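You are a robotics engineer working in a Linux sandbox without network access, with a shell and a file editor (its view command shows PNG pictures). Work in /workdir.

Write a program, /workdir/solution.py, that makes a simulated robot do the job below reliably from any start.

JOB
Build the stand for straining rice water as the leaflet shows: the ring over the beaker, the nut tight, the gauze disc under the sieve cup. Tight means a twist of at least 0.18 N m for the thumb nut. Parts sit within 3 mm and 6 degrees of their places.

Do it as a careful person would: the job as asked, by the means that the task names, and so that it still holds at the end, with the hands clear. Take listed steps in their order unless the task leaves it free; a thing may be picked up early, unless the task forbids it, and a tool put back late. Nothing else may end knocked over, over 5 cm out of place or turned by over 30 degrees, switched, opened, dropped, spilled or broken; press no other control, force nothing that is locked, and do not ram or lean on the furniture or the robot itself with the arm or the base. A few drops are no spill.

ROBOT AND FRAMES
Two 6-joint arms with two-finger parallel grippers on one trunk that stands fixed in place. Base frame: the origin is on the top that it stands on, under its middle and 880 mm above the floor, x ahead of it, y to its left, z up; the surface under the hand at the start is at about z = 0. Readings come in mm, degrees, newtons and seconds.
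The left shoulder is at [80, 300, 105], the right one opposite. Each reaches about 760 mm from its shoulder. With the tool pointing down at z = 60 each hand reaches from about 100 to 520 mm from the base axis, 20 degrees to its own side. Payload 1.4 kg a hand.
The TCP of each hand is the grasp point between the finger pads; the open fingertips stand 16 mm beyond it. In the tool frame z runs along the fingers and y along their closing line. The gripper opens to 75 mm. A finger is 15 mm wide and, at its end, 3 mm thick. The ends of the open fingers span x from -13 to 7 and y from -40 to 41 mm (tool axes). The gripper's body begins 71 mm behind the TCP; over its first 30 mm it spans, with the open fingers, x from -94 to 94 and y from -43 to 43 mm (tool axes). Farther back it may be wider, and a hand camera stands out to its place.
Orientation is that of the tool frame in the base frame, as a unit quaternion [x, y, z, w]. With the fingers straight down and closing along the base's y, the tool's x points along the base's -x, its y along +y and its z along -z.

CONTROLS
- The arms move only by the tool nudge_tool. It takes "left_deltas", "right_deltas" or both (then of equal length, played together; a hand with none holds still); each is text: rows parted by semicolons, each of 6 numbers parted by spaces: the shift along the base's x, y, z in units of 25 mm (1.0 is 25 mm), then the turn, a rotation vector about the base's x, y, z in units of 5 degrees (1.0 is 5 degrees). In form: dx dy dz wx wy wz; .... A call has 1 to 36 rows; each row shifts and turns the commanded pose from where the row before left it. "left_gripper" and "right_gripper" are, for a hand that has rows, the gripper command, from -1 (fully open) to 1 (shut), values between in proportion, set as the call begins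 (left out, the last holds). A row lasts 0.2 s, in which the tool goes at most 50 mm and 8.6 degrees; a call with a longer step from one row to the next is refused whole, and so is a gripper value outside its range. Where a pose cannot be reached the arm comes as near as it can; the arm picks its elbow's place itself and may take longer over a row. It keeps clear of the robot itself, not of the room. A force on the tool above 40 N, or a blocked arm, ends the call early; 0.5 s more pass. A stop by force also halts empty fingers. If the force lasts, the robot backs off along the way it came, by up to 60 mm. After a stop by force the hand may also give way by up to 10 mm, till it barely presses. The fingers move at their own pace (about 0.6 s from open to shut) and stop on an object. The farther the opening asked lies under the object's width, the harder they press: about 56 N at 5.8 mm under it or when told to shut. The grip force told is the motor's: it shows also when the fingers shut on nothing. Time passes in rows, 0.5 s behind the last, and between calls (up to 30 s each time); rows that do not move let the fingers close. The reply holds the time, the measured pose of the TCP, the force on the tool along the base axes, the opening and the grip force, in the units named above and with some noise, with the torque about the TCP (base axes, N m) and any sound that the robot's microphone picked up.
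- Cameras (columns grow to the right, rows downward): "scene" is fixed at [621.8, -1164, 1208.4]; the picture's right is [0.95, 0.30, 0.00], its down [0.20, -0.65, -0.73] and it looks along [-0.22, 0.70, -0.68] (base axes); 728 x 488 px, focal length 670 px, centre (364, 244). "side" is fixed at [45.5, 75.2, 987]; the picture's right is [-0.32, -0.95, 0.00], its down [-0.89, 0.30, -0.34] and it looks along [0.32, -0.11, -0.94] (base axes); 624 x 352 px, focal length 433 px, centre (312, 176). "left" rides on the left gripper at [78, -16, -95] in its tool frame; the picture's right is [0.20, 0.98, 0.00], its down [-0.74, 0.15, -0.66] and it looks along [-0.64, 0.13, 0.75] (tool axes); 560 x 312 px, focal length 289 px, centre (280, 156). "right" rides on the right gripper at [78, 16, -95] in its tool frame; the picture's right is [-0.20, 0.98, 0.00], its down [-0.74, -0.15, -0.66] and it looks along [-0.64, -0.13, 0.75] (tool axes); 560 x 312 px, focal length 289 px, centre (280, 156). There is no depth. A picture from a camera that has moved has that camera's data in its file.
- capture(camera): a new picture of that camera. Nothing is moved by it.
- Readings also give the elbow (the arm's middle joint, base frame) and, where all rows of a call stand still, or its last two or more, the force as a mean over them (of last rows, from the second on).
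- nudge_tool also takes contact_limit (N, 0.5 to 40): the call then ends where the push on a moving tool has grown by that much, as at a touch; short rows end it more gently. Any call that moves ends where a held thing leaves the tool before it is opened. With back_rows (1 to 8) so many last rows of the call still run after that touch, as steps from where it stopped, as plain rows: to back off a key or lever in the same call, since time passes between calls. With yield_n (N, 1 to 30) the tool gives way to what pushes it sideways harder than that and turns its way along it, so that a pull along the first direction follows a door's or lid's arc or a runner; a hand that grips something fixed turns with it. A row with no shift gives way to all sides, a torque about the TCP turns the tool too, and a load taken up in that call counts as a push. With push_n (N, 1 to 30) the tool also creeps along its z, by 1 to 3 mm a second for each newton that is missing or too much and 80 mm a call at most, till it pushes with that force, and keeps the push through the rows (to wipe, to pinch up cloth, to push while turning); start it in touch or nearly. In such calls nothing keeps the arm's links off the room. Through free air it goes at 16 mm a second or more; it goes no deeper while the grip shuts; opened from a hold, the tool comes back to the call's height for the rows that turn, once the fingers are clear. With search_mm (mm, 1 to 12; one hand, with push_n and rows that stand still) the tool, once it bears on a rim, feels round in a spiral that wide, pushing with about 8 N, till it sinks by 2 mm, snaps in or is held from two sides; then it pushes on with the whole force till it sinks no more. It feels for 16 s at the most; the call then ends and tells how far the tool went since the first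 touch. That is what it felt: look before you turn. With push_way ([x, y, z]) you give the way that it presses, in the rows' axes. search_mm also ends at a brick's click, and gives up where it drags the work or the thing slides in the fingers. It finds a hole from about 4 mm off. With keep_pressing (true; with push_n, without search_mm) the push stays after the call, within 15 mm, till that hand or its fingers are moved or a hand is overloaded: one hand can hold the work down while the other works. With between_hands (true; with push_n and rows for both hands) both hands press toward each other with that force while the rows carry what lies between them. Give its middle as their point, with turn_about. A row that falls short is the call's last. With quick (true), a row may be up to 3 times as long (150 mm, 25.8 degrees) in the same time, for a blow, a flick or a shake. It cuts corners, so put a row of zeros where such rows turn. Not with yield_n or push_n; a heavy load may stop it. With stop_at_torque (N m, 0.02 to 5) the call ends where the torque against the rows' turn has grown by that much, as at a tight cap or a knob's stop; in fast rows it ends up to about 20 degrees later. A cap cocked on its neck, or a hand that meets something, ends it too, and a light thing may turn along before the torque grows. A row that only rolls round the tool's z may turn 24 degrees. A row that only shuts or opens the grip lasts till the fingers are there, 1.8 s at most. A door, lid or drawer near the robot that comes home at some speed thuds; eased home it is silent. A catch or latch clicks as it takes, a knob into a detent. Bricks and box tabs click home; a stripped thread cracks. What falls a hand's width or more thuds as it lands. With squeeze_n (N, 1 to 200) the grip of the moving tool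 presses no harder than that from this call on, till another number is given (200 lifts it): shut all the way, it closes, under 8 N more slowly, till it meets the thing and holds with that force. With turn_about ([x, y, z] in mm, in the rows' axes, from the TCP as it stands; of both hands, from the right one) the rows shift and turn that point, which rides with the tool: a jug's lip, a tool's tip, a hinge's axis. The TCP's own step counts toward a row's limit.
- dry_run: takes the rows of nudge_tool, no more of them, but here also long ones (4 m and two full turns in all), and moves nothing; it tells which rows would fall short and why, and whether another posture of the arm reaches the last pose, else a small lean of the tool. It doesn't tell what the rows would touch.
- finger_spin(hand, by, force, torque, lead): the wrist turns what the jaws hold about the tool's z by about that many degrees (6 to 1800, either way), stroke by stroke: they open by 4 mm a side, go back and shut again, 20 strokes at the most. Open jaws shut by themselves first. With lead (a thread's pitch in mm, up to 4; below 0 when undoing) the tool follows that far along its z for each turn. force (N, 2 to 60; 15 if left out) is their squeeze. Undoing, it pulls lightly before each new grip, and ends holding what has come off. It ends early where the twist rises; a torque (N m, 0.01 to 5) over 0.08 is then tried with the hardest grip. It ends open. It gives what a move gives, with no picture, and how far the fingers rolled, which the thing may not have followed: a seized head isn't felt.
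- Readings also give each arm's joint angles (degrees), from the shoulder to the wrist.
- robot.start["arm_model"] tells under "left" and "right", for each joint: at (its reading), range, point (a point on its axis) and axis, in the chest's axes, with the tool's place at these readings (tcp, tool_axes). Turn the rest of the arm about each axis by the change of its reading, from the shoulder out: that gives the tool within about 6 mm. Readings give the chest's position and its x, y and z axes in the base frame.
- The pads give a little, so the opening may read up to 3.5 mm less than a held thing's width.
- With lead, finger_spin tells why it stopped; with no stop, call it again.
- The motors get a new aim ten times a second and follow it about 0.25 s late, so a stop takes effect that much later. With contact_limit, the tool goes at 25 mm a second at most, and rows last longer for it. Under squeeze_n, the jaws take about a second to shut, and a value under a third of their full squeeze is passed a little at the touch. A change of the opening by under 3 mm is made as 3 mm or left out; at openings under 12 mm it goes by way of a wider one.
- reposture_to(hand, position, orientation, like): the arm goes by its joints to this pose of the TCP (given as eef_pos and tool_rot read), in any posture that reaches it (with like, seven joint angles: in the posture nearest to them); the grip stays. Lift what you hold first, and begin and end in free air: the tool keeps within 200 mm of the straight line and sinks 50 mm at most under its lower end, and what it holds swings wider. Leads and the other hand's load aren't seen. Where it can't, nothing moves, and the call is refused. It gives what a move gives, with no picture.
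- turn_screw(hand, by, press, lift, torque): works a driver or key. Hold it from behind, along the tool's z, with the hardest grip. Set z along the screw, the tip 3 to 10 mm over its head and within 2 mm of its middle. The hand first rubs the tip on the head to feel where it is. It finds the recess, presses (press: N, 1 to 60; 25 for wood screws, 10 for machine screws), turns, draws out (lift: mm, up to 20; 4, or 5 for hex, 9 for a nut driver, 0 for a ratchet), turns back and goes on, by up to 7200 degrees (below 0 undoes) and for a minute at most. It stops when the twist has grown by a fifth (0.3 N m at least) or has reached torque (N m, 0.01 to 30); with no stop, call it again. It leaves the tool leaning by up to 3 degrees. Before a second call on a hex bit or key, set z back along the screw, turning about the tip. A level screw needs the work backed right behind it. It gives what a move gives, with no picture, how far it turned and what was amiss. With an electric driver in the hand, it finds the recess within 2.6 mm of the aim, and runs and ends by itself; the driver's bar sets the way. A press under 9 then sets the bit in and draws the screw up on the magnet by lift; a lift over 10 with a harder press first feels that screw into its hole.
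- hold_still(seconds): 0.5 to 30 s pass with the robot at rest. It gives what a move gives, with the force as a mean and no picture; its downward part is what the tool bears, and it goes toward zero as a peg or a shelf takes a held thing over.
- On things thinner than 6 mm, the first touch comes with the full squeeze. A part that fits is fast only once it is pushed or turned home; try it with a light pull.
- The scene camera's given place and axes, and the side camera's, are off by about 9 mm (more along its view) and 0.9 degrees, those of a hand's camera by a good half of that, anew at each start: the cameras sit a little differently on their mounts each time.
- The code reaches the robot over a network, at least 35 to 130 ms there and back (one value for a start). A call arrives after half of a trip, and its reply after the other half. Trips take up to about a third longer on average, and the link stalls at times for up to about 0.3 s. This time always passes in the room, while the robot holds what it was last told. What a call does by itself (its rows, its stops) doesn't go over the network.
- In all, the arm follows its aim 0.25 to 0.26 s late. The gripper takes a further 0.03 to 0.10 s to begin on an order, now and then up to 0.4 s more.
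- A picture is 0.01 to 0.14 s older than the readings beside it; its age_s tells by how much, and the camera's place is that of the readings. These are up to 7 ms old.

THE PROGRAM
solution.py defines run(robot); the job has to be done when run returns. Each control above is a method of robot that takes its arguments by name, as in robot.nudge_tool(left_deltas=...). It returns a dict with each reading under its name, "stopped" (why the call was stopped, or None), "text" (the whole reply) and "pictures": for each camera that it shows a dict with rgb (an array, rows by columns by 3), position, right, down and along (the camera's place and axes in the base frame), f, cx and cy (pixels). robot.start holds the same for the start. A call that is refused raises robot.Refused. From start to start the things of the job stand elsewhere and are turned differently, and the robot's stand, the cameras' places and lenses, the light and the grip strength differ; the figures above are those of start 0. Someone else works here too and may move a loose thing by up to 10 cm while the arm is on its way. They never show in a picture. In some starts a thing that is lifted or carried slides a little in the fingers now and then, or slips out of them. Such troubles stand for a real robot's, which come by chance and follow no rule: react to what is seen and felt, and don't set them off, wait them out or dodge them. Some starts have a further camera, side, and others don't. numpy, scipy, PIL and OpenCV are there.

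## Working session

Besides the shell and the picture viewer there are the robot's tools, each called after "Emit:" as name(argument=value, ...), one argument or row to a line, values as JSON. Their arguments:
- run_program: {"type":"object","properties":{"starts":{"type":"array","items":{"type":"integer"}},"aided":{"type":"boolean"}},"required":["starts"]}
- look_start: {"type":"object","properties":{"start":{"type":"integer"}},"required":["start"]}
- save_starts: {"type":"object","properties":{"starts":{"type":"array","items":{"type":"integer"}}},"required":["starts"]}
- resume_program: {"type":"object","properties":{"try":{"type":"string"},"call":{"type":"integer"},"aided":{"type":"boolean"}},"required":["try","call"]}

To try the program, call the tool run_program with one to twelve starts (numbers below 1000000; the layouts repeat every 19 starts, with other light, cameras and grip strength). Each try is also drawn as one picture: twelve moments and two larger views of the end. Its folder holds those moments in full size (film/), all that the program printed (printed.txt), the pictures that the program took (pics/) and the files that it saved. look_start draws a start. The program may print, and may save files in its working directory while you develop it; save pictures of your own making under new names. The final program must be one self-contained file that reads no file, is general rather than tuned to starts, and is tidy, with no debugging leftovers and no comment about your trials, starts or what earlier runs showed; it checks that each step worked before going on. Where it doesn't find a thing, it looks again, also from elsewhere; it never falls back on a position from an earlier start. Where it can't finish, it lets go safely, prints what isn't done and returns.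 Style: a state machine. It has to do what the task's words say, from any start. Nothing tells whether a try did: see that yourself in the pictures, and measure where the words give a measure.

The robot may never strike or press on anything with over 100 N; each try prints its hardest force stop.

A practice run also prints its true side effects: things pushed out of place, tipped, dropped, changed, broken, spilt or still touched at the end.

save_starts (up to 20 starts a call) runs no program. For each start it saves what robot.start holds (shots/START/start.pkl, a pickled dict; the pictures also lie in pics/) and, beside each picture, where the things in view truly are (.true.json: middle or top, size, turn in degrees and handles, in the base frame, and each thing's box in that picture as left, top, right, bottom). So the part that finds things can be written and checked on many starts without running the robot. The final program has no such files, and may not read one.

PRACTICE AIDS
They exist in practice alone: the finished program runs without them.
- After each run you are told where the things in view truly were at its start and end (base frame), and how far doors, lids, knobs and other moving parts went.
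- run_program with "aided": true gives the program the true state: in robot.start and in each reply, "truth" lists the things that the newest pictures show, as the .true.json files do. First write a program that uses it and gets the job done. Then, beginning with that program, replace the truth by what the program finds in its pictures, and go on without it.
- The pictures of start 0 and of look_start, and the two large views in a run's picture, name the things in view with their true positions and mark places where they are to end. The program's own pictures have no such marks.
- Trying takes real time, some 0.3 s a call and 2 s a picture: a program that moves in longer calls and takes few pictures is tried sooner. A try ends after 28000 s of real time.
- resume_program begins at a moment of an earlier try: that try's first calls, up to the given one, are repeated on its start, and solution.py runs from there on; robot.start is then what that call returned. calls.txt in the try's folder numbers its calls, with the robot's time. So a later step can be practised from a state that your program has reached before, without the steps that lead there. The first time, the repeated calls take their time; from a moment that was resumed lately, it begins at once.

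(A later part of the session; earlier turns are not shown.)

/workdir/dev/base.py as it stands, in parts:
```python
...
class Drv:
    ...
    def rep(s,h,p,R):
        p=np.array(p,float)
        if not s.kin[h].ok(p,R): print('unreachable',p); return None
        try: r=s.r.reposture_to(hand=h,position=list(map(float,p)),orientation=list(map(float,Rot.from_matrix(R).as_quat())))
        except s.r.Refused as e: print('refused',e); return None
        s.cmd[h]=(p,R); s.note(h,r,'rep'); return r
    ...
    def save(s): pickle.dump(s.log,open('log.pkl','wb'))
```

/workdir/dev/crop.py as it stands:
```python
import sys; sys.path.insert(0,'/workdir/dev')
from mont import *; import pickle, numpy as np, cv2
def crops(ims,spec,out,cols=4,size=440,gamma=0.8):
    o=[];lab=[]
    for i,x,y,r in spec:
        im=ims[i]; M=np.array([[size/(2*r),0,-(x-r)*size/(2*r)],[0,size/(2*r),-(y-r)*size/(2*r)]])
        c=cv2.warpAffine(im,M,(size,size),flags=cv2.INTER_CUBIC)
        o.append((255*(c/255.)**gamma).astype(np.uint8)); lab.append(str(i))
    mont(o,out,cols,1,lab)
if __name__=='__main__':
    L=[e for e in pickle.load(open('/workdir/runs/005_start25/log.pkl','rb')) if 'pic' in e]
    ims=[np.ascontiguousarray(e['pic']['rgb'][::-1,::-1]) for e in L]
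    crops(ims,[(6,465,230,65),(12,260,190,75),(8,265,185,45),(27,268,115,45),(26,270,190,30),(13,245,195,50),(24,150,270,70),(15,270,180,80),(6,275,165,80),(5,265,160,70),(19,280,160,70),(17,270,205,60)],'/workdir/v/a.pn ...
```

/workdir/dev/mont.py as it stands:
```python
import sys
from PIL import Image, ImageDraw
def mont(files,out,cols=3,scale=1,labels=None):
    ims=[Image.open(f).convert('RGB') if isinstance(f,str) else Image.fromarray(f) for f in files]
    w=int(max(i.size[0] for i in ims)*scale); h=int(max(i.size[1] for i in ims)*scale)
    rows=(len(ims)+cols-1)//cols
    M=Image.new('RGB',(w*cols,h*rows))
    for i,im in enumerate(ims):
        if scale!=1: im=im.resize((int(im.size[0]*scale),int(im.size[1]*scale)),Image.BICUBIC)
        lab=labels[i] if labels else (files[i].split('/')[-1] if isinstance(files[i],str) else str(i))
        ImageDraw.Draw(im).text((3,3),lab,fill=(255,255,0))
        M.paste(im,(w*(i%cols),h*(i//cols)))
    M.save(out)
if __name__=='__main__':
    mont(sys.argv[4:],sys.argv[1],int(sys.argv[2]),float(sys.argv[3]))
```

View /workdir/v/a.png

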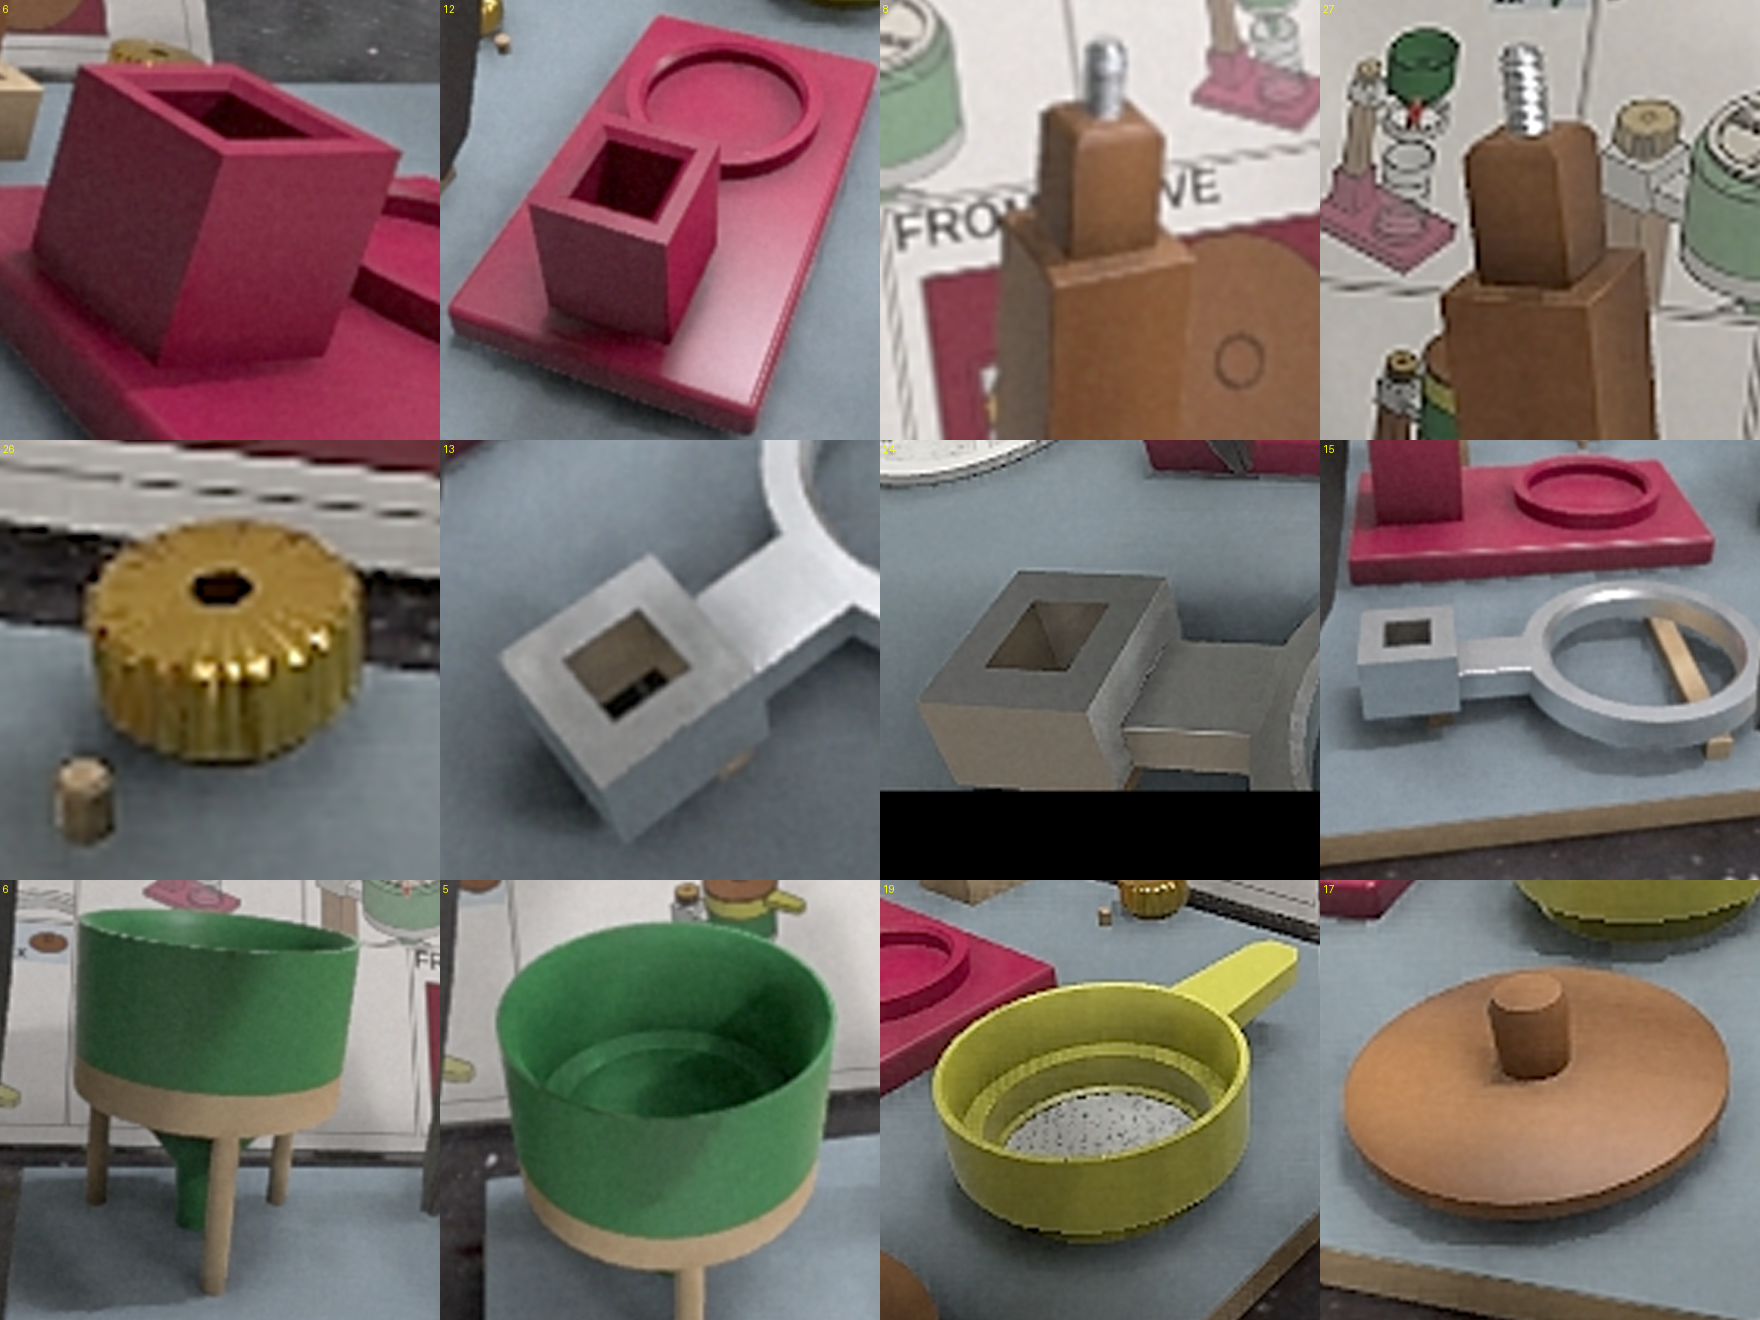

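```bash
cd /workdir; cat > dev/vis0.py <<'E'
import numpy as np, cv2
from scipy.spatial.transform import Rotation as Rot
def pose(p=(0,0,0),R=None):
    T=np.eye(4); T[:3,3]=p
    if R is not None: T[:3,:3]=R
    return T
def rz(d): return Rot.from_euler('z',d,degrees=True).as_matrix()
def place(T,X): return X@T[:3,:3].T+T[:3,3]
def moved(T,d):
    return pose(T[:3,3]+d[:3],Rot.from_rotvec(d[3:]).as_matrix()@T[:3,:3])
def lathe(profile,at=(0,0),n=48):
    a=(np.arange(n)+.5)*2*np.pi/n; k=1/np.cos(np.pi/n) if n==4 else 1.001
    return np.array([np.c_[at[0]+k*r*np.cos(a),at[1]+k*r*np.sin(a),np.full(n,z)] for r,z in profile])
def prism(outline,z0,z1):
    o=np.array(outline,float); c=np.tile(o.mean(0),(len(o),1)); 
    return np.array([np.c_[q,np.full(len(o),z)] for q,z in((c,z0),(o,z0),(o,z1),(c,z1))])
def box(x0,x1,y0,y1,z0,z1): return prism([(x1,y1),(x0,y1),(x0,y0),(x1,y0)],z0,z1)
class Shape:
    def __init__(s,*solids):
        V=[];Q=[];E=[];nv=nq=0
        for g in solids:
            m,n=g.shape[:2]; v=nv+np.arange(m*n).reshape(m,n); w=np.roll(v,-1,1); q=nq+np.arange((m-1)*n).reshape(m-1,n)
            V.append(g.reshape(-1,3)); Q.append(np.stack([v[:-1],w[:-1],w[1:],v[1:]],-1).reshape(-1,4))
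            E.append(np.stack([v[1:-1],w[1:-1],q[:-1],q[1:]],-1).reshape(-1,4))
            E.append(np.stack([v[1:],v[:-1],np.roll(q,1,1),q],-1).reshape(-1,4)[:,[1,0,3,2]])
            nv+=m*n; nq+=(m-1)*n
        s.V=np.vstack(V); s.Q=np.vstack(Q); s.E=np.vstack(E)
        c=s.V[s.Q]; N=np.cross(c[:,2]-c[:,0],c[:,3]-c[:,1]); s.N=N/np.maximum(np.linalg.norm(N,axis=1,keepdims=True),1e-9)
        s.C=c.mean(1); s.sharp=(s.N[s.E[:,2]]*s.N[s.E[:,3]]).sum(1)<.88
class Cam:
    def __init__(s,pic):
        R=np.array([pic['right'],pic['down'],pic['along']]).T; s.T=pose(pic['position'],Rot.from_matrix(R).as_matrix()); s.T0=s.T.copy()
        s.f=pic['f']; s.c=np.array([pic['cx']-.5,pic['cy']-.5]); s.rgb=pic['rgb']; s.img=cv2.GaussianBlur(pic['rgb'].astype(np.float32),(0,0),.6)
        s.h,s.w=s.rgb.shape[:2]
    def local(s,X): return (X-s.T[:3,3])@s.T[:3,:3]
    def px(s,X):
        x=s.local(X); return x[...,:2]/np.maximum(x[...,2:],1e-3)*s.f+s.c
def cast(cam,items,uv):
    best=np.full(len(uv),np.inf); who=np.full(len(uv),-1); ray=np.c_[(uv-cam.c)/cam.f,np.ones(len(uv))]
    for k,(sh,T) in enumerate(items):
        M=np.linalg.inv(cam.T)@T; v=place(M,sh.V); N=sh.N@M[:3,:3].T; d=(N*place(M,sh.C)).sum(1)
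        c=v[sh.Q]; use=(d<0)&(c[...,2].max(1)>5); c,N,d=c[use],N[use],d[use]
        p=c[...,:2]/np.maximum(c[...,2:],1e-3); lo,hi=p.min(1),p.max(1)
        i,j=np.nonzero((ray[:,None,0]>=lo[:,0])&(ray[:,None,0]<=hi[:,0])&(ray[:,None,1]>=lo[:,1])&(ray[:,None,1]<=hi[:,1]))
        inside=((np.cross(c,np.roll(c,-1,1))[j]*ray[i,None]).sum(2)<=1e-9).all(1); i,j=i[inside],j[inside]
        z=d[j]/np.minimum((N[j]*ray[i]).sum(1),-1e-9); t=np.full(len(uv),np.inf); np.minimum.at(t,i,z)
        who[t<best]=k; best=np.minimum(best,t)
    return best,who
def contour(cam,items,k,gap=5.):
    sh,T=items[k]; eye=place(np.linalg.inv(T),cam.T[:3,3]); front=((eye-sh.C)*sh.N).sum(1)>0
    fa,fb=front[sh.E[:,2]],front[sh.E[:,3]]; use=(fa!=fb)|(fa&fb&sh.sharp)
    E=sh.E[use].copy(); sil=(fa!=fb)[use]; flip=(~fa)[use]; E[flip,:2]=E[flip,1::-1]
    a,b=place(T,sh.V[E[:,0]]),place(T,sh.V[E[:,1]])
    dist=np.minimum(np.linalg.norm((a+b)/2-cam.T[:3,3],axis=1),1e4)
    L=np.minimum(np.linalg.norm(cam.px(a)-cam.px(b),axis=1),np.linalg.norm(a-b,axis=1)*cam.f/dist*1.3)
    cum=np.r_[0,np.cumsum(L)]; s=np.arange(gap/2,cum[-1],gap); e=np.searchsorted(cum,s)-1; t=(s-cum[e])/L[e]
    X=a[e]+t[:,None]*(b-a)[e]; uv=cam.px(X); z=cam.local(X)[:,2]; tan=cam.px(X+1e-3*(b-a)[e])-uv
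    n=np.c_[tan[:,1],-tan[:,0]]/np.maximum(np.linalg.norm(tan,axis=1,keepdims=True),1e-12)
    ok=(z>20)&(uv>3).all(1)&(uv<[cam.w-4,cam.h-4]).all(1); idx=np.nonzero(ok)[0]
    depth,_=cast(cam,items,uv[idx]+.15*n[idx]*sil[e][idx,None]); idx=idx[depth>z[idx]-1.]
    return dict(X=X[idx],uv=uv[idx],n=n[idx],sil=sil[e][idx],ia=E[e[idx],0],ib=E[e[idx],1],t=t[idx])
def profiles(img,uv,n,R):
    s=np.arange(-R,R+.01,.5,dtype=np.float32); tan=np.c_[-n[:,1],n[:,0]]; out=0
    for o in(-1.2,0,1.2):
        p=(uv[:,None]+o*tan[:,None]+s[None,:,None]*n[:,None]).astype(np.float32)
        out=out+cv2.remap(img,p[...,0],p[...,1],cv2.INTER_LINEAR,borderMode=cv2.BORDER_REPLICATE)/3
    return s,out
def peaks(s,g,w=None,m=4):
    l,c,r=g[:,:-2],g[:,1:-1],g[:,2:]; top=(c>l)&(c>=r); off=.25*(l-r)/np.minimum(l-2*c+r,-1e-6)
    q=np.where(top,c**2/(c**2+8**2)*(1 if w is None else w[:,1:-1]),0); j=np.argsort(-q,1)[:,:m]
    return np.take_along_axis(s[1:-1]+off,j,1),np.take_along_axis(q,j,1)
def edges(cam,c,R):
    s,p=profiles(cam.img,c['uv'],c['n'],R+2); g=np.linalg.norm(p[:,2:]-p[:,:-2],axis=2)
    return peaks(s[1:-1],g,m=int(min(8,2+R/4)))
def jac(cam,X,n,o):
    x=cam.local(X); g=np.c_[n,-(n*x[:,:2]).sum(1)/x[:,2]]*(cam.f/x[:,2:]); g=g@cam.T[:3,:3].T
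    return np.c_[g,np.cross(X-o,g)]
def solve(J,S,W,mu,K,scales,rng,gain=.15):
    # unit normal prior about mu
    D=J.shape[1]; x=np.zeros((K,D)); x[1:]=mu+rng.normal(size=(K-1,D)); JJ=(J[:,:,None]*J[:,None,:]).reshape(len(J),-1)
    for sg in scales:
        r=S[None]-(x@J.T)[...,None]; k=W*np.exp(-.5*(r/sg)**2); t=k.sum(2)
        w=t/(t+.2)*gain/sg**2; res=(k*r).sum(2)/(t+1e-9)
        H=(w@JJ).reshape(len(x),D,D)+np.eye(D); x=x+np.linalg.solve(H,((w*res)@J+mu-x)[...,None])[...,0]
    r=S[None]-(x@J.T)[...,None]; k=(W*np.exp(-.5*(r/max(sg,1.))**2)).max(2)
    sc=gain*2*k.sum(1)-.5*((x-mu)**2).sum(1); b=np.argmax(sc)
    return x[b],k[b],H[b]
def draw(cam,items,ks=None,scale=2,flip=True,col=(0,255,255)):
    im=cv2.resize(cam.rgb,None,fx=scale,fy=scale,interpolation=cv2.INTER_CUBIC)
    for k in (range(len(items)) if ks is None else ks):
        for u in contour(cam,items,k,2.5)['uv']: im[int((u[1]+.5)*scale),int((u[0]+.5)*scale)]=col
    return np.ascontiguousarray(im[::-1,::-1]) if flip else im
E
cat > dev/model0.py <<'E'
from vis0 import *
P0=dict(pz=14,sy=50,so=18,si=11.6,sc=2.4,scz=3,by=-23,bo=30,bi=25.5,bz=20,
 ph=124,tw=7,tz=143,sr=3, ho=17,hz=22,
 hub=15,hi=7.6,nk=10,nz=8,rz=10,ri=31,rc=2,
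 cz=56,ci=37,ld=66,lr=30,
 uo=41.5,ui=39,uz=8,ul=33,hw=10,hz0=26,hz1=32,hl=78,hn=6,
 lr_=43,lz0=6,lz1=9,lz2=17,lk=9, dr=34,dz=4,di=29,dk=6, nr=13.7,nh=3.3,nt=15.5, so_=39,sz0=47,sz1=56)
def shapes(p):
    class A: pass
    a=A(); a.__dict__.update(p); S={}
    S['board']=Shape(box(-150,150,-210,210,0,12))
    S['holder']=Shape(lathe([(a.ho,0),(a.ho,a.hz),(12,a.hz),(12,0)],n=4))
    S['foot']=Shape(box(-45,45,-75,75,0,a.pz),lathe([(a.so+1,a.pz),(a.so,a.pz),(a.so,56),(a.si+a.sc,56),(a.si,56-a.scz),(a.si,a.pz)],(0,a.sy),4),lathe([(a.bo+1,a.pz),(a.bo,a.pz),(a.bo,a.bz),(a.bi,a.bz),(a.bi,a.pz),(a.bi-1,a.pz)],(0,a.by)))
    S['post']=Shape(lathe([(0,0),(11,0),(11,a.ph),(a.tw,a.ph),(a.tw,a.tz),(0,a.tz)],n=4),lathe([(a.sr,a.tz),(a.sr,158),(0,158)],n=16))
    L=127-39-a.hub
    S['ring']=Shape(lathe([(a.hi,0),(a.hub,0),(a.hub,20),(a.hi,20),(a.hi,0)],(0,63.5-a.hub),4),box(-a.nk,a.nk,63.5-a.hub-L+36,63.5-2*a.hub+1,0,a.nz),lathe([(a.ri,0),(39,0),(39,a.rz),(a.ri+a.rc,a.rz),(a.ri,a.rz-a.rc),(a.ri,0)],(0,-24.5)))
    S['cone']=Shape(lathe([(0,0),(5,0),(6,18),(30,48),(30,a.cz),(39,a.cz),(39,92),(a.ci,92),(a.ci,a.ld),(a.lr,a.ld),(a.lr,50),(0,20)]))
    S['stand']=Shape(lathe([(31,a.sz0),(a.so_,a.sz0),(a.so_,a.sz1),(31,a.sz1)]))
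    S['cup']=Shape(lathe([(0,0),(a.ul,0),(a.ul,a.uz),(a.uo,a.uz),(a.uo,34),(a.ui,34),(a.ui,12),(31,11),(31,2),(0,2)]),prism([(85.5,a.hn),(a.hl,a.hw),(40,a.hw),(40,-a.hw),(a.hl,-a.hw),(85.5,-a.hn)],a.hz0,a.hz1))
    S['lid']=Shape(lathe([(0,0),(36,0),(36,a.lz0),(a.lr_,a.lz0),(a.lr_,a.lz1),(a.lk,a.lz2),(a.lk,31),(0,31)]))
    S['disc']=Shape(lathe([(0,0),(a.dr,0),(a.dr,a.dz),(a.di,a.dz),(a.di,1),(a.dk,1),(a.dk,18),(0,18)]))
    S['nut']=Shape(lathe([(a.nh,0),(a.nr,0),(a.nr,a.nt),(a.nh,a.nt),(a.nh,0)]))
    return S
POS=dict(board=(385,-5,0),holder=(503,35,12),foot=(405,-5,12),post=(503,35,12),ring=(285,-5,20),cone=(490,150,14),stand=(490,150,14),cup=(393,-157,12),lid=(285,-157,12),disc=(386,133,12),nut=(524,-59,12))
def items(p):
    S=shapes(p); return [(S[k],pose(POS[k])) for k in POS]
E
cat > dev/t4.py <<'E'
import sys,time; sys.path.insert(0,'dev')
from model0 import *; from mont import mont; import pickle
np.set_printoptions(precision=1,suppress=True,linewidth=200)
L=[e for e in pickle.load(open('runs/005_start25/log.pkl','rb')) if 'pic' in e]
it=items(P0); rng=np.random.default_rng(0); out=[];Ts=[]
for e in L:
    cam=Cam(e['pic']); t=time.time(); sig=np.r_[10,10,10,.05,.05,.05]; tot=np.zeros(6)
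    for R,K,sc in((45,300,(12,8,6,4,3,2)),(15,60,(4,3,2,1.5)),(6,1,(1.5,1,1)),(4,1,(1,.8,.8))):
        C=[contour(cam,it,k,8 if K>100 else 5) for k in range(len(it))]; c={k:np.concatenate([x[k] for x in C]) for k in C[0]}
        S,W=edges(cam,c,R); J=-jac(cam,c['X'],c['n'],cam.T[:3,3])*sig
        x,k,H=solve(J,S,W,-tot,K,sc,rng); tot+=x; cam.T=moved(cam.T,x*sig)
    print(len(out),e['cam'],len(k),'%.2f'%k.mean(),cam.T[:3,3]-cam.T0[:3,3],Rot.from_matrix(cam.T[:3,:3]@cam.T0[:3,:3].T).as_rotvec(degrees=True),'%.1fs'%(time.time()-t))
    out.append(draw(cam,it,scale=1)); Ts.append(cam.T)
pickle.dump(Ts,open('dev/T005.pkl','wb'))
mont(out[::3][:9],'v/a.png',3)
E
python3 dev/t4.py
```

```text
0 left 1163 0.46 [-1.8 -4.  -5.9] [-0.2 -2.3 -1.7] 0.3s
1 left 1029 0.47 [-4.5 -2.7 -1.4] [ 0.7 -1.3 -0.7] 0.3s
2 left 1056 0.60 [-1.7 -2.6 -5.5] [ 0.8 -2.1 -2.3] 0.2s
3 left 1179 0.45 [-3.5 -5.2 -5.1] [ 0.1 -2.  -1.4] 0.3s
4 left 1193 0.52 [-4.5 -2.6 -0.2] [ 0.7 -0.8 -0.7] 0.3s
5 left 894 0.49 [-1.3 -4.7 -3.9] [ 0.5 -1.5 -1.4] 0.2s
6 left 837 0.52 [-2.8 -1.7 -3.9] [ 1.6 -0.5 -0.9] 0.2s
7 left 1074 0.63 [-1.1 -2.8 -0.2] [ 0.6 -0.8 -1.4] 0.3s
8 left 484 0.56 [-3.4 -3.  -4.4] [ 0.4 -2.  -1.5] 0.2s
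9 left 869 0.54 [-0.9 -5.7 -4.2] [ 0.  -2.1 -1.1] 0.2s
10 left 1436 0.53 [-3.2 -5.8 -3.8] [ 0.2 -1.7 -1.6] 0.3s
11 left 1538 0.54 [-3.6 -1.7 -2.8] [ 1.1 -1.1 -1.2] 0.3s
12 left 1339 0.54 [-2.9 -1.9 -0.7] [-0.1 -0.7 -1.3] 0.3s
13 left 1371 0.53 [-3.2 -4.7 -6.2] [-0.5 -2.1 -1.6] 0.3s
14 left 1233 0.50 [-3.7 -1.9 -3.4] [ 1.  -1.5 -0.6] 0.3s
15 left 1232 0.52 [-2.3 -2.9 -6.4] [ 1.3 -2.2 -1.4] 0.3s
16 right 1032 0.52 [ 3.1  5.  -0.3] [-2.8 -0.4 -2.6] 0.2s
17 right 1139 0.53 [ 0.7  0.5 -0.4] [-1.2  1.9 -3.2] 0.3s
18 right 911 0.50 [ 2.8  5.9 -0.1] [-2.4  0.3 -2.8] 0.2s
19 right 1186 0.55 [-6.   2.8  3. ] [-1.5  3.2 -2.9] 0.3s
20 right 818 0.54 [ 1.5 -1.6  0.2] [-1.   1.9 -3.1] 0.2s
21 right 1324 0.57 [ 0.3  2.7 -0.8] [-2.5 -0.9 -2.9] 0.3s
22 right 1084 0.51 [-6.9 -3.4  2.9] [-2.9  1.4 -3. ] 0.3s
23 right 1334 0.49 [0.6 4.3 0.4] [-2.2  0.2 -2.8] 0.3s
24 right 1338 0.53 [ 4.2 -0.8 -1.9] [-1.7  0.9 -3. ] 0.3s
25 right 625 0.47 [2.1 5.1 0.7] [-1.6  1.2 -3. ] 0.2s
26 right 686 0.47 [-2.1  5.1  4.8] [-2.1  3.5 -3.5] 0.2s
27 right 571 0.59 [-0.7  2.1 -2.5] [-1.4  2.2 -2.7] 0.2s
28 right 1033 0.44 [-0.2  5.1  2.7] [-2.3  1.4 -3.1] 0.2s
```

View /workdir/v/a.png

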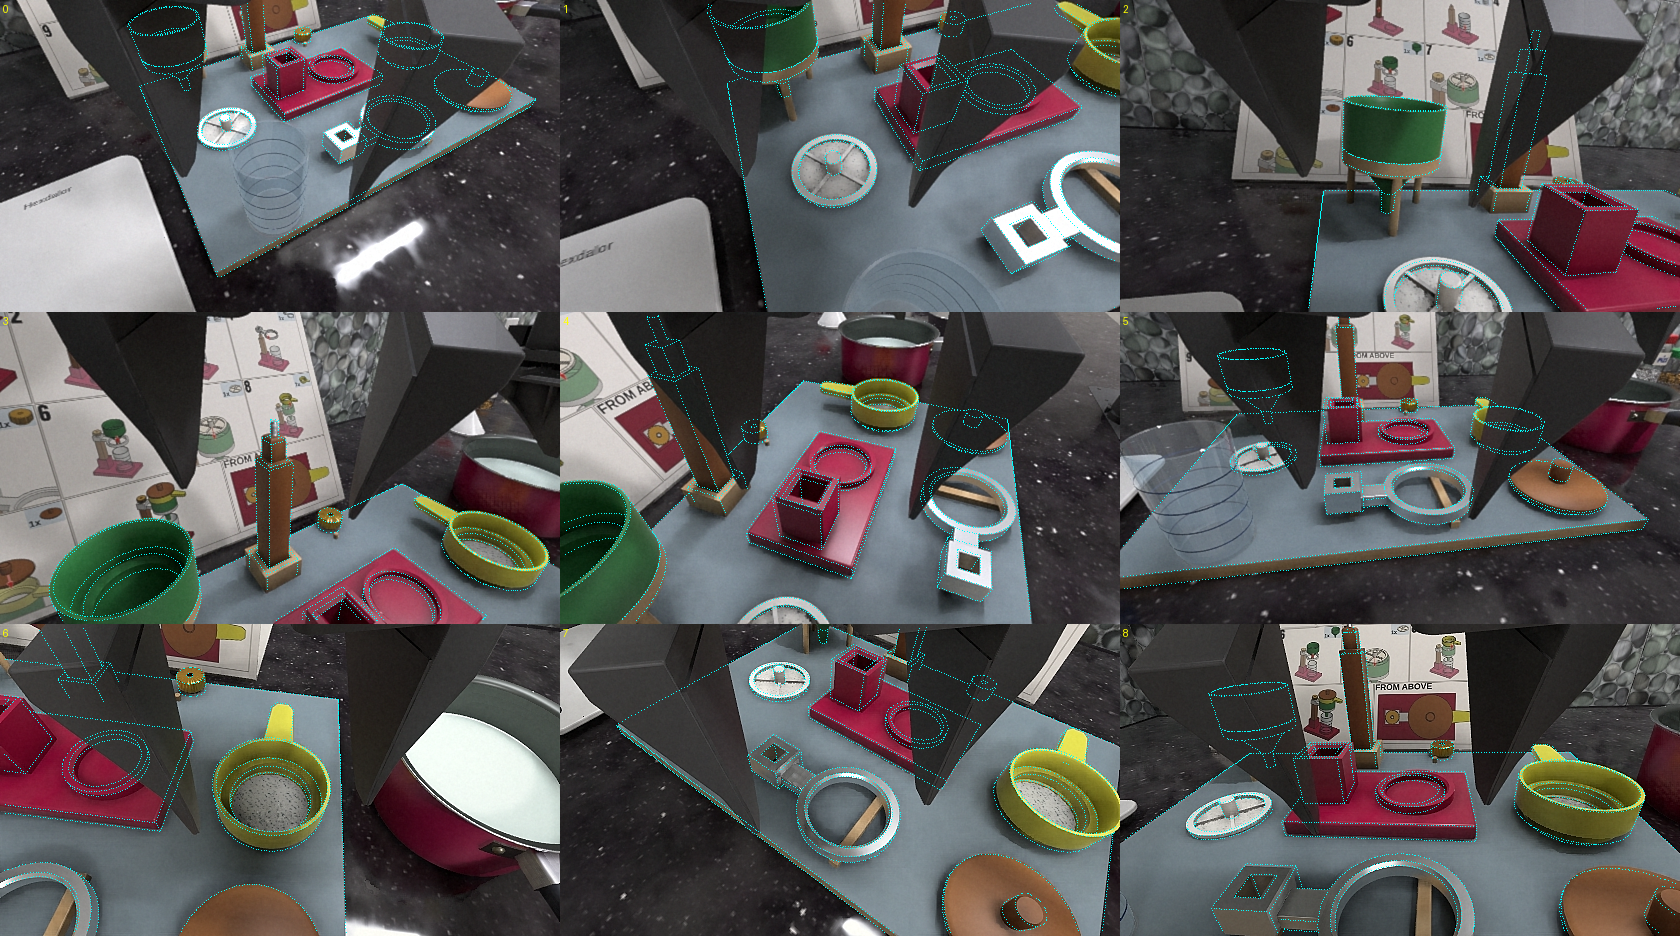

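```bash
cd /workdir; cat > dev/t5.py <<'E'
import sys,time; sys.path.insert(0,'dev')
from model0 import *; import model0; from mont import mont; import pickle
np.set_printoptions(precision=2,suppress=True,linewidth=200)
L=[e for e in pickle.load(open('runs/005_start25/log.pkl','rb')) if 'pic' in e]
Ts=pickle.load(open('dev/T005.pkl','rb'))
cams=[Cam(e['pic']) for e in L]
mask={}
for h in('left','right'):
    a=np.array([e['pic']['rgb'] for e in L if e['cam']==h]).astype(int); m=((a.max(3)-a.min(3)).max(0)<22)&(np.percentile(a.max(3),80,axis=0)<150)
    m=cv2.morphologyEx(m.astype(np.uint8),cv2.MORPH_CLOSE,np.ones((5,5))); m=cv2.morphologyEx(m,cv2.MORPH_OPEN,np.ones((5,5))); mask[h]=cv2.dilate(m,np.ones((9,9)))>0
for c,T in zip(cams,Ts): c.T=T
P=dict(P0); names=list(P); keys=list(POS); free=['lid','disc','nut','ring','cup']
off={k:np.zeros(3) for k in keys}
intr={h:np.zeros(4) for h in mask}
for R,sg in ((8,3),(6,2),(5,1.5),(4,1),(3,.8),(3,.7),(3,.6),(3,.6)):
    S=shapes(P); it=[(S[k],pose(np.array(POS[k])+off[k])) for k in keys]
    dV={}
    for n in names:
        S2=shapes(dict(P,**{n:P[n]+.01}))
        for k in keys:
            d=(S2[k].V-S[k].V)/.01
            if np.abs(d).max()>0: dV[n,k]=d
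    NP=len(names); D=NP+2*len(free)+8+6*len(cams); H=np.zeros((D,D)); g=np.zeros(D); res=[]
    for ci,(cam,e) in enumerate(zip(cams,L)):
        h=e['cam']; hi=int(h=='right')
        for ki,k in enumerate(keys):
            c=contour(cam,it,ki,3); ok=~mask[h][c['uv'][:,1].astype(int),c['uv'][:,0].astype(int)]; c={a:b[ok] for a,b in c.items()}
            if len(c['t'])==0: continue
            s,w=edges(cam,c,R); xn=(c['uv']-cam.c)/cam.f; rn=(xn*c['n']).sum(1)
            Ji=np.c_[rn*1.,c['n'],rn*(xn**2).sum(1)*10]; s=s-(Ji@intr[h])[:,None]
            kk=w*np.exp(-.5*(s/sg)**2); t=kk.sum(1); r=(kk*s).sum(1)/(t+1e-9); wt=t/(t+.2)
            J=np.zeros((len(r),D)); j=jac(cam,c['X'],c['n'],cam.T[:3,3]); J[:,D-6*len(cams)+6*ci:][:,:6]=-j
            J[:,NP+2*len(free)+4*hi:][:,:4]=Ji
            for ni,n in enumerate(names):
                if (n,k) in dV: d=dV[n,k]; J[:,ni]=(j[:,:3]*(d[c['ia']]*(1-c['t'][:,None])+d[c['ib']]*c['t'][:,None])).sum(1)
            if k in free: J[:,NP+2*free.index(k):][:,:2]=j[:,:2]
            H+=J.T@(J*wt[:,None]); g+=J.T@(wt*r); res.append(r[wt>.5])
    H+=np.diag(np.r_[np.ones(NP+2*len(free))*.5,np.ones(8)*(1e6 if sg>.9 else .1),np.zeros(6*len(cams))+1e-3]); x=np.linalg.solve(H,g)*(1.5 if sg<2 else 1)
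    for i,n in enumerate(names): P[n]+=x[i]
    for i,k in enumerate(free): off[k][:2]+=x[NP+2*i:][:2]
    for i,h in enumerate(('left','right')): intr[h]+=x[NP+2*len(free)+4*i:][:4]
    for i,c in enumerate(cams): c.T=moved(c.T,x[D-6*len(cams)+6*i:][:6])
    print(sg,np.concatenate(res).std(),len(np.concatenate(res)))
sd=np.sqrt(np.diag(np.linalg.inv(H)))*.4
print(' '.join('%s=%.2f(%.2f)'%(n,P[n],sd[i]) for i,n in enumerate(names))); print(off,intr)
pickle.dump(([c.T for c in cams],P,off),open('dev/BA005.pkl','wb'))
S=shapes(P); it=[(S[k],pose(np.array(POS[k])+off[k])) for k in keys]
from crop import crops
ims=[draw(c,it,scale=4) for c in cams]
sp=[(6,465,230,65),(12,260,190,75),(8,265,185,45),(27,268,115,45),(26,270,190,30),(13,260,175,70),(24,190,270,100),(7,385,270,60),(6,275,165,80),(5,265,160,70),(19,280,160,70),(17,270,205,60)]
ims=[cv2.dilate(np.where((i==(0,255,255)).all(2)[...,None],i,0).astype(np.uint8),np.ones((2,2)))|i for i in ims]
crops(ims,[(i,4*x,4*y,4*r) for i,x,y,r in sp],'v/a.png')
E
python3 dev/t5.py
```

```text
3 1.0758091716333356 39214
2 0.764746716202665 38613
1.5 0.6343061656002665 38328
1 0.5246190277196401 36889
0.8 0.4565201395059766 35109
0.7 0.41308909578554326 34129
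0.6 0.3702177032436217 32965
0.6 0.36136426720717174 32944
pz=12.66(0.01) sy=45.92(0.02) so=17.96(0.01) si=11.44(0.03) sc=2.10(0.03) scz=2.96(0.03) by=-25.54(0.02) bo=29.14(0.02) bi=27.62(0.02) bz=19.43(0.02) ph=126.99(0.03) tw=6.74(0.02) tz=145.79(0.05) sr=2.05(0.05) ho=19.99(0.02) hz=21.91(0.02) hub=14.08(0.01) hi=6.96(0.02) nk=8.97(0.02) nz=9.57(0.04) rz=10.01(0.01) ri=30.67(0.01) rc=2.01(0.01) cz=56.20(0.02) ci=38.73(0.02) ld=61.16(0.04) lr=32.62(0.05) uo=41.14(0.01) ui=38.98(0.01) uz=11.68(0.03) ul=32.47(0.04) hw=10.50(0.02) hz0=30.31(0.06) hz1=30.70(0.03) hl=75.94(0.20) hn=5.40(0.08) lr_=42.97(0.01) lz0=6.86(0.04) lz1=10.90(0.02) lz2=12.63(0.06) lk=7.66(0.02) dr=34.38(0.01) dz=5.02(0.02) di=28.91(0.01) dk=5.81(0.02) nr=13.99(0.02) nh=2.90(0.07) nt=15.29(0.04) so_=38.98(0.02) sz0=45.11(0.03) sz1=56.18(0.03)
{'board': array([0., 0., 0.]), 'holder': array([0., 0., 0.]), 'foot': array([0., 0., 0.]), 'post': array([0., 0., 0.]), 'ring': array([-0.09,  0.37,  0.  ]), 'cone': array([0., 0., 0.]), 'stand': array([0., 0., 0.]), 'cup': array([ 0.26, -0.46,  0.  ]), 'lid': array([-0.09, -0.36,  0.  ]), 'disc': array([-0.03,  0.14,  0.  ]), 'nut': array([ 0.78, -0.2 ,  0.  ])} {'left': array([-1.38,  0.18, -0.45, -0.02]), 'right': array([-0.44, -0.22, -0.26, -0.04])}
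```

View /workdir/v/a.png

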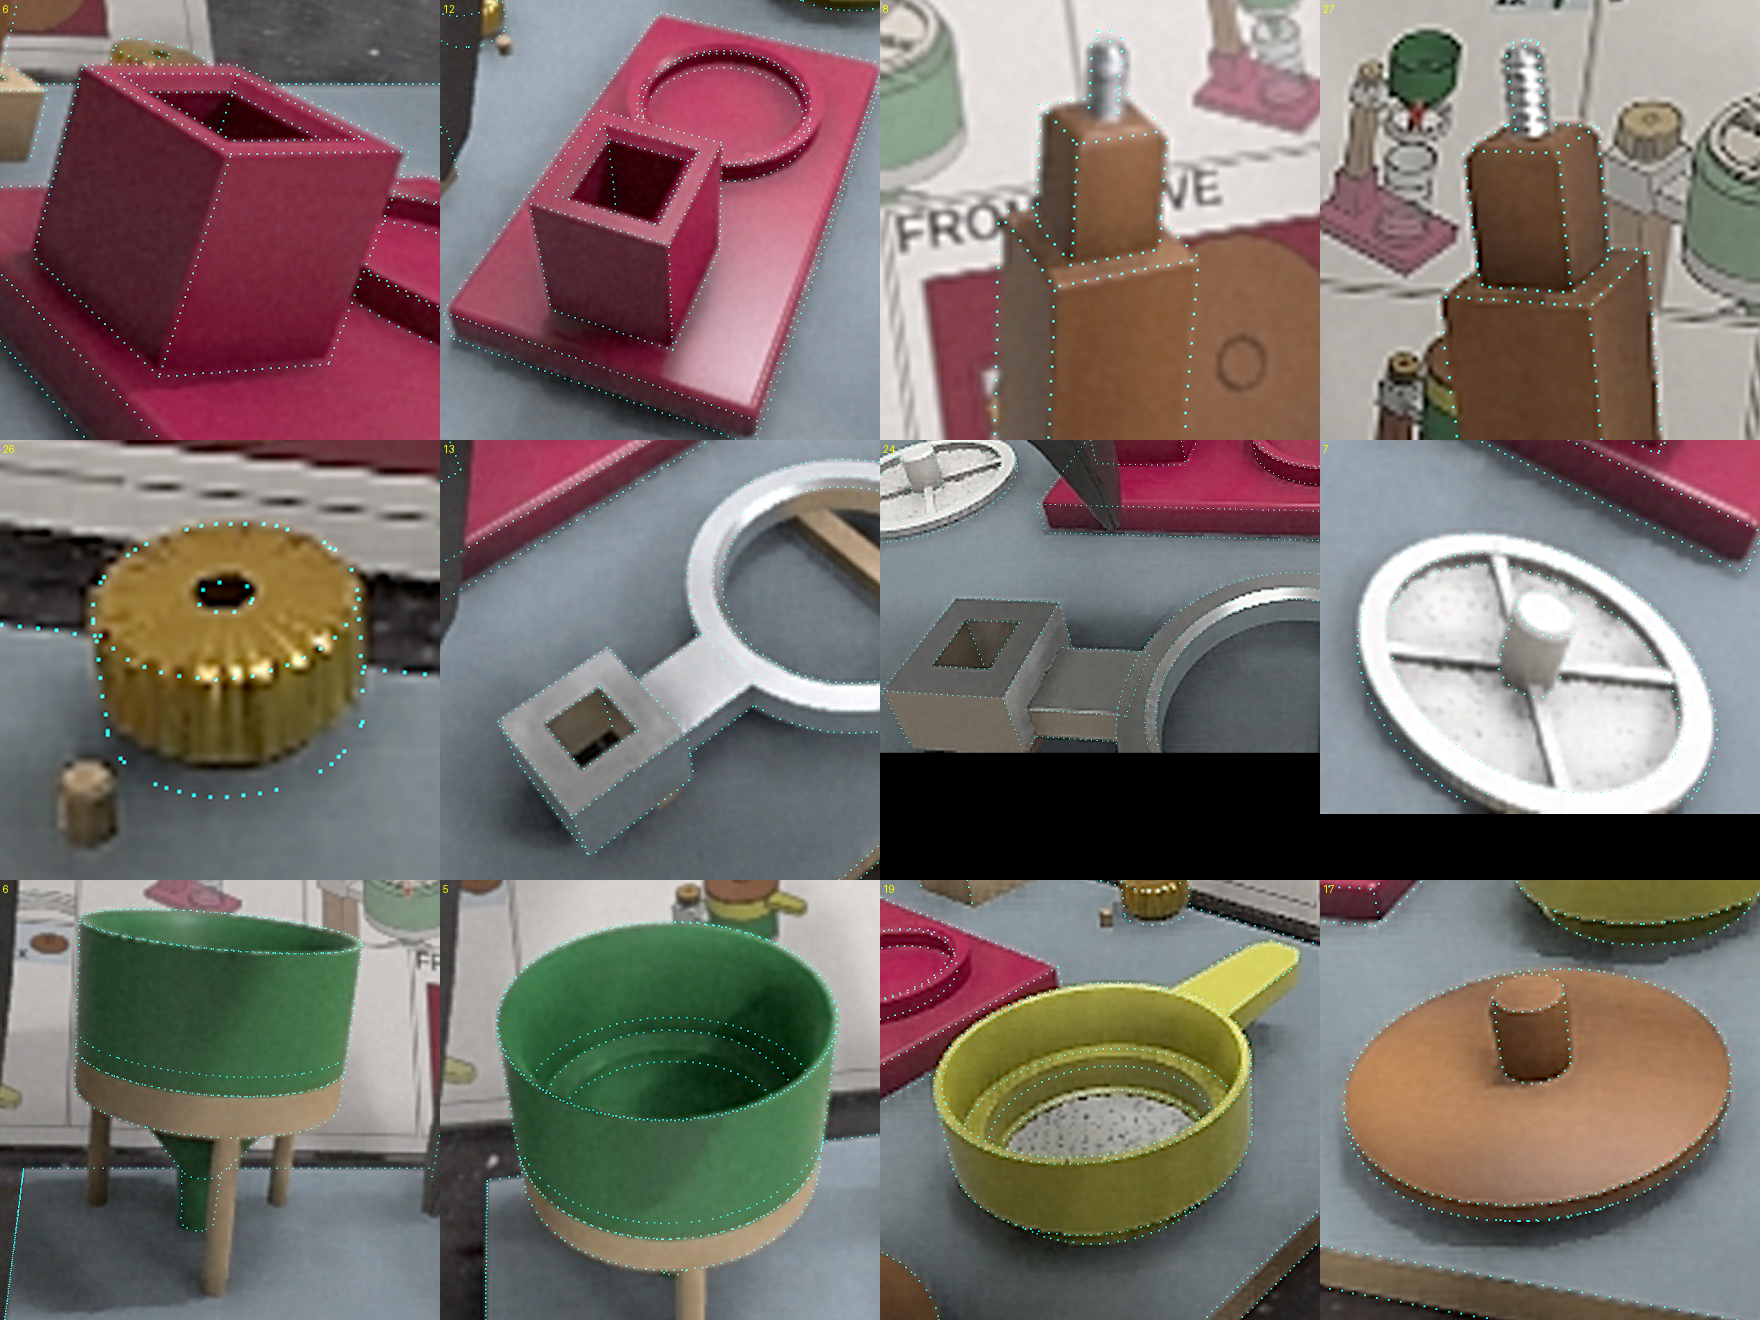

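```bash
cd /workdir; cat > dev/rz.py <<'E'
import sys; sys.path.insert(0,'/workdir/dev')
from vis0 import *
def rzmap(cams,masks,Ts,rr,zz,mode='edge',maxd=300):
    acc=np.zeros((len(zz),len(rr))); a=np.linspace(0,2*np.pi,60,endpoint=False); cnt=acc.copy()
    for cam,m,T in zip(cams,masks,Ts):
        if np.linalg.norm(T[:3,3]-cam.T[:3,3])>maxd: continue
        R,Z,A=np.meshgrid(rr,zz,a); X=place(T,np.stack([R*np.cos(A),R*np.sin(A),Z],-1)); tan=np.stack([-np.sin(A),np.cos(A),0*A],-1)@T[:3,:3].T
        uv=cam.px(X); t=cam.px(X+.01*tan)-uv; n=np.stack([t[...,1],-t[...,0]],-1); n/=np.linalg.norm(n,axis=-1,keepdims=True)+1e-12
        ok=(uv>3).all(-1)&(uv<[cam.w-4,cam.h-4]).all(-1); ok&=~m[np.clip(uv[...,1],0,cam.h-1).astype(int),np.clip(uv[...,0],0,cam.w-1).astype(int)]
        def g(o):
            p=(uv+o*n).reshape(len(zz),-1,2).astype(np.float32); return cv2.remap(cam.img,p[...,0],p[...,1],cv2.INTER_LINEAR).reshape(uv.shape[:-1]+(3,))
        if mode=='edge':
            g0=np.linalg.norm(g(.5)-g(-.5),axis=-1); g1=np.maximum(np.linalg.norm(g(1.5)-g(.5),axis=-1),np.linalg.norm(g(-1.5)-g(-.5),axis=-1)); e=np.clip(g0-g1,0,4)
        else: e=np.clip((np.minimum(g(2),g(-2))-g(0)).mean(-1),0,30)
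        acc+=(e*ok).sum(-1); cnt+=ok.sum(-1)
    return acc/np.maximum(cnt,1)
def show(maps,out):
    import PIL.Image as I, PIL.ImageDraw as Dr
    from scipy.ndimage import maximum_filter
    ims=[]
    for name,m,rr,zz in maps:
        im=I.fromarray((np.clip((m-np.median(m))/(m.max()-np.median(m)),0,1)**.6*255).astype(np.uint8)[::-1]).resize((len(rr)*2,len(zz)*2)).convert('RGB'); d=Dr.Draw(im); d.text((2,2),name,fill=(255,255,0))
        pk=np.argwhere((m==maximum_filter(m,7))&(m>np.median(m)+.22*(m.max()-np.median(m)))); pk=sorted(pk,key=lambda p:-m[tuple(p)])[:12]
        print(name,' '.join('(%.2f,%.2f):%.2f'%(rr[j],zz[i],m[i,j]) for i,j in pk))
        ims.append(im)
    M=I.new('RGB',(sum(i.size[0]+10 for i in ims),max(i.size[1] for i in ims)),(0,0,80)); x=0
    for i in ims: M.paste(i,(x,0)); x+=i.size[0]+10
    M.save(out)
def fmask(L):
    mask={}
    for h in('left','right'):
        a=np.array([e['pic']['rgb'] for e in L if e['cam']==h]).astype(int); m=((a.max(3)-a.min(3)).max(0)<22)&(np.percentile(a.max(3),80,axis=0)<150)
        m=cv2.morphologyEx(m.astype(np.uint8),cv2.MORPH_CLOSE,np.ones((5,5))); m=cv2.morphologyEx(m,cv2.MORPH_OPEN,np.ones((5,5))); mask[h]=cv2.dilate(m,np.ones((9,9)))>0
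    return mask
if __name__=='__main__':
    import pickle
    L=[e for e in pickle.load(open('runs/005_start25/log.pkl','rb')) if 'pic' in e]
    Ts,P,off=pickle.load(open('dev/BA005.pkl','rb')); cams=[Cam(e['pic']) for e in L]
    for c,T in zip(cams,Ts): c.T=T
    mask=fmask(L); masks=[mask[e['cam']] for e in L]; maps=[]
    for name,p,r0,r1,z1,mode in [('cone',(490,150,14),2,42,96,'edge'),('cup',(393.3,-157.4,12),25,45,37,'edge'),('lid',(285,-157.3,12),4,46,34,'edge'),('disc',(386,133.1,12),3,37,21,'edge'),('seat-28',(405,-33,12),20,36,26,'edge'),('seat-26',(405,-31,12),20,36,26,'edge'),('beaker',(260,138,12),18,33,90,'ridge'),('beakerE',(260,138,12),18,33,90,'edge'),('nut',(524.5,-59,12),1,17,19,'edge')]:
        rr=np.arange(r0,r1,.25); zz=np.arange(-2,z1,.25)
        maps.append((name,rzmap(cams,masks,[pose(p)]*len(cams),rr,zz,mode),rr,zz))
    show(maps,'v/a.png')
E
python3 dev/rz.py
```

```text
cone (38.25,92.00):1.96 (38.75,55.50):1.70 (39.00,45.00):1.23 (2.00,85.50):1.07 (26.00,59.75):0.97 (6.00,-0.50):0.97 (5.00,86.00):0.94 (7.50,0.75):0.91 (2.00,95.75):0.85 (2.50,72.00):0.85 (35.25,58.50):0.83 (6.00,2.50):0.82
cup (41.25,33.75):3.06 (38.75,33.50):2.72 (41.25,11.75):2.04 (31.50,14.25):1.89 (40.00,34.75):1.79 (30.00,0.00):1.59 (37.75,14.25):1.57 (31.25,3.00):1.53 (31.25,-1.50):1.30 (38.00,35.75):1.19 (33.25,0.25):1.16 (36.75,36.00):1.15
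lid (43.00,10.50):3.19 (7.50,30.75):2.81 (8.00,12.75):1.82 (9.00,27.00):1.09 (8.75,29.00):1.05 (43.50,7.50):0.95
disc (34.50,4.50):3.14 (28.75,4.50):2.78 (6.00,16.75):2.10 (4.75,18.00):1.82 (27.75,2.00):1.56 (29.75,-0.50):1.54 (6.25,1.25):1.26
seat-28 (27.25,19.00):2.02 (33.00,21.50):1.87 (26.75,13.75):1.78 (28.75,21.75):1.70 (32.75,13.50):1.60 (29.25,11.25):1.13 (29.25,16.75):1.06 (30.50,20.00):1.01
seat-26 (31.00,21.00):1.43 (29.00,18.75):1.36 (30.00,12.25):1.35 (28.25,13.50):1.12 (26.00,17.00):1.06 (31.00,17.25):0.96 (28.50,23.50):0.95 (23.50,15.50):0.95 (26.50,15.50):0.93 (25.25,20.00):0.92 (31.50,13.50):0.89 (25.00,18.25):0.87
beaker (27.75,64.25):12.39 (27.25,48.25):11.18 (26.75,32.25):10.87 (26.25,16.25):9.64 (18.75,39.00):4.51 (20.00,40.50):4.22 (20.00,24.25):4.07 (18.00,55.25):4.01 (20.00,57.00):3.64 (20.75,37.50):3.63 (20.75,53.25):3.46
beakerE (27.50,32.50):2.36 (26.75,31.25):2.25 (28.00,48.25):2.23 (28.75,64.50):2.19 (26.25,17.50):2.17 (26.75,33.50):2.15 (28.00,63.50):2.13 (27.25,16.50):2.11 (27.50,47.25):2.07 (26.25,15.25):2.06 (25.75,32.25):2.00 (26.75,64.25):1.95
nut (3.00,16.00):3.27 (13.25,16.25):2.19 (14.25,15.25):2.14 (1.00,3.25):2.04 (14.50,5.50):1.72 (1.00,13.50):1.58 (2.75,4.50):1.51 (1.00,18.00):1.41 (8.75,-1.50):1.35 (10.25,0.00):1.35 (4.25,5.50):1.26 (5.50,7.75):1.25
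```

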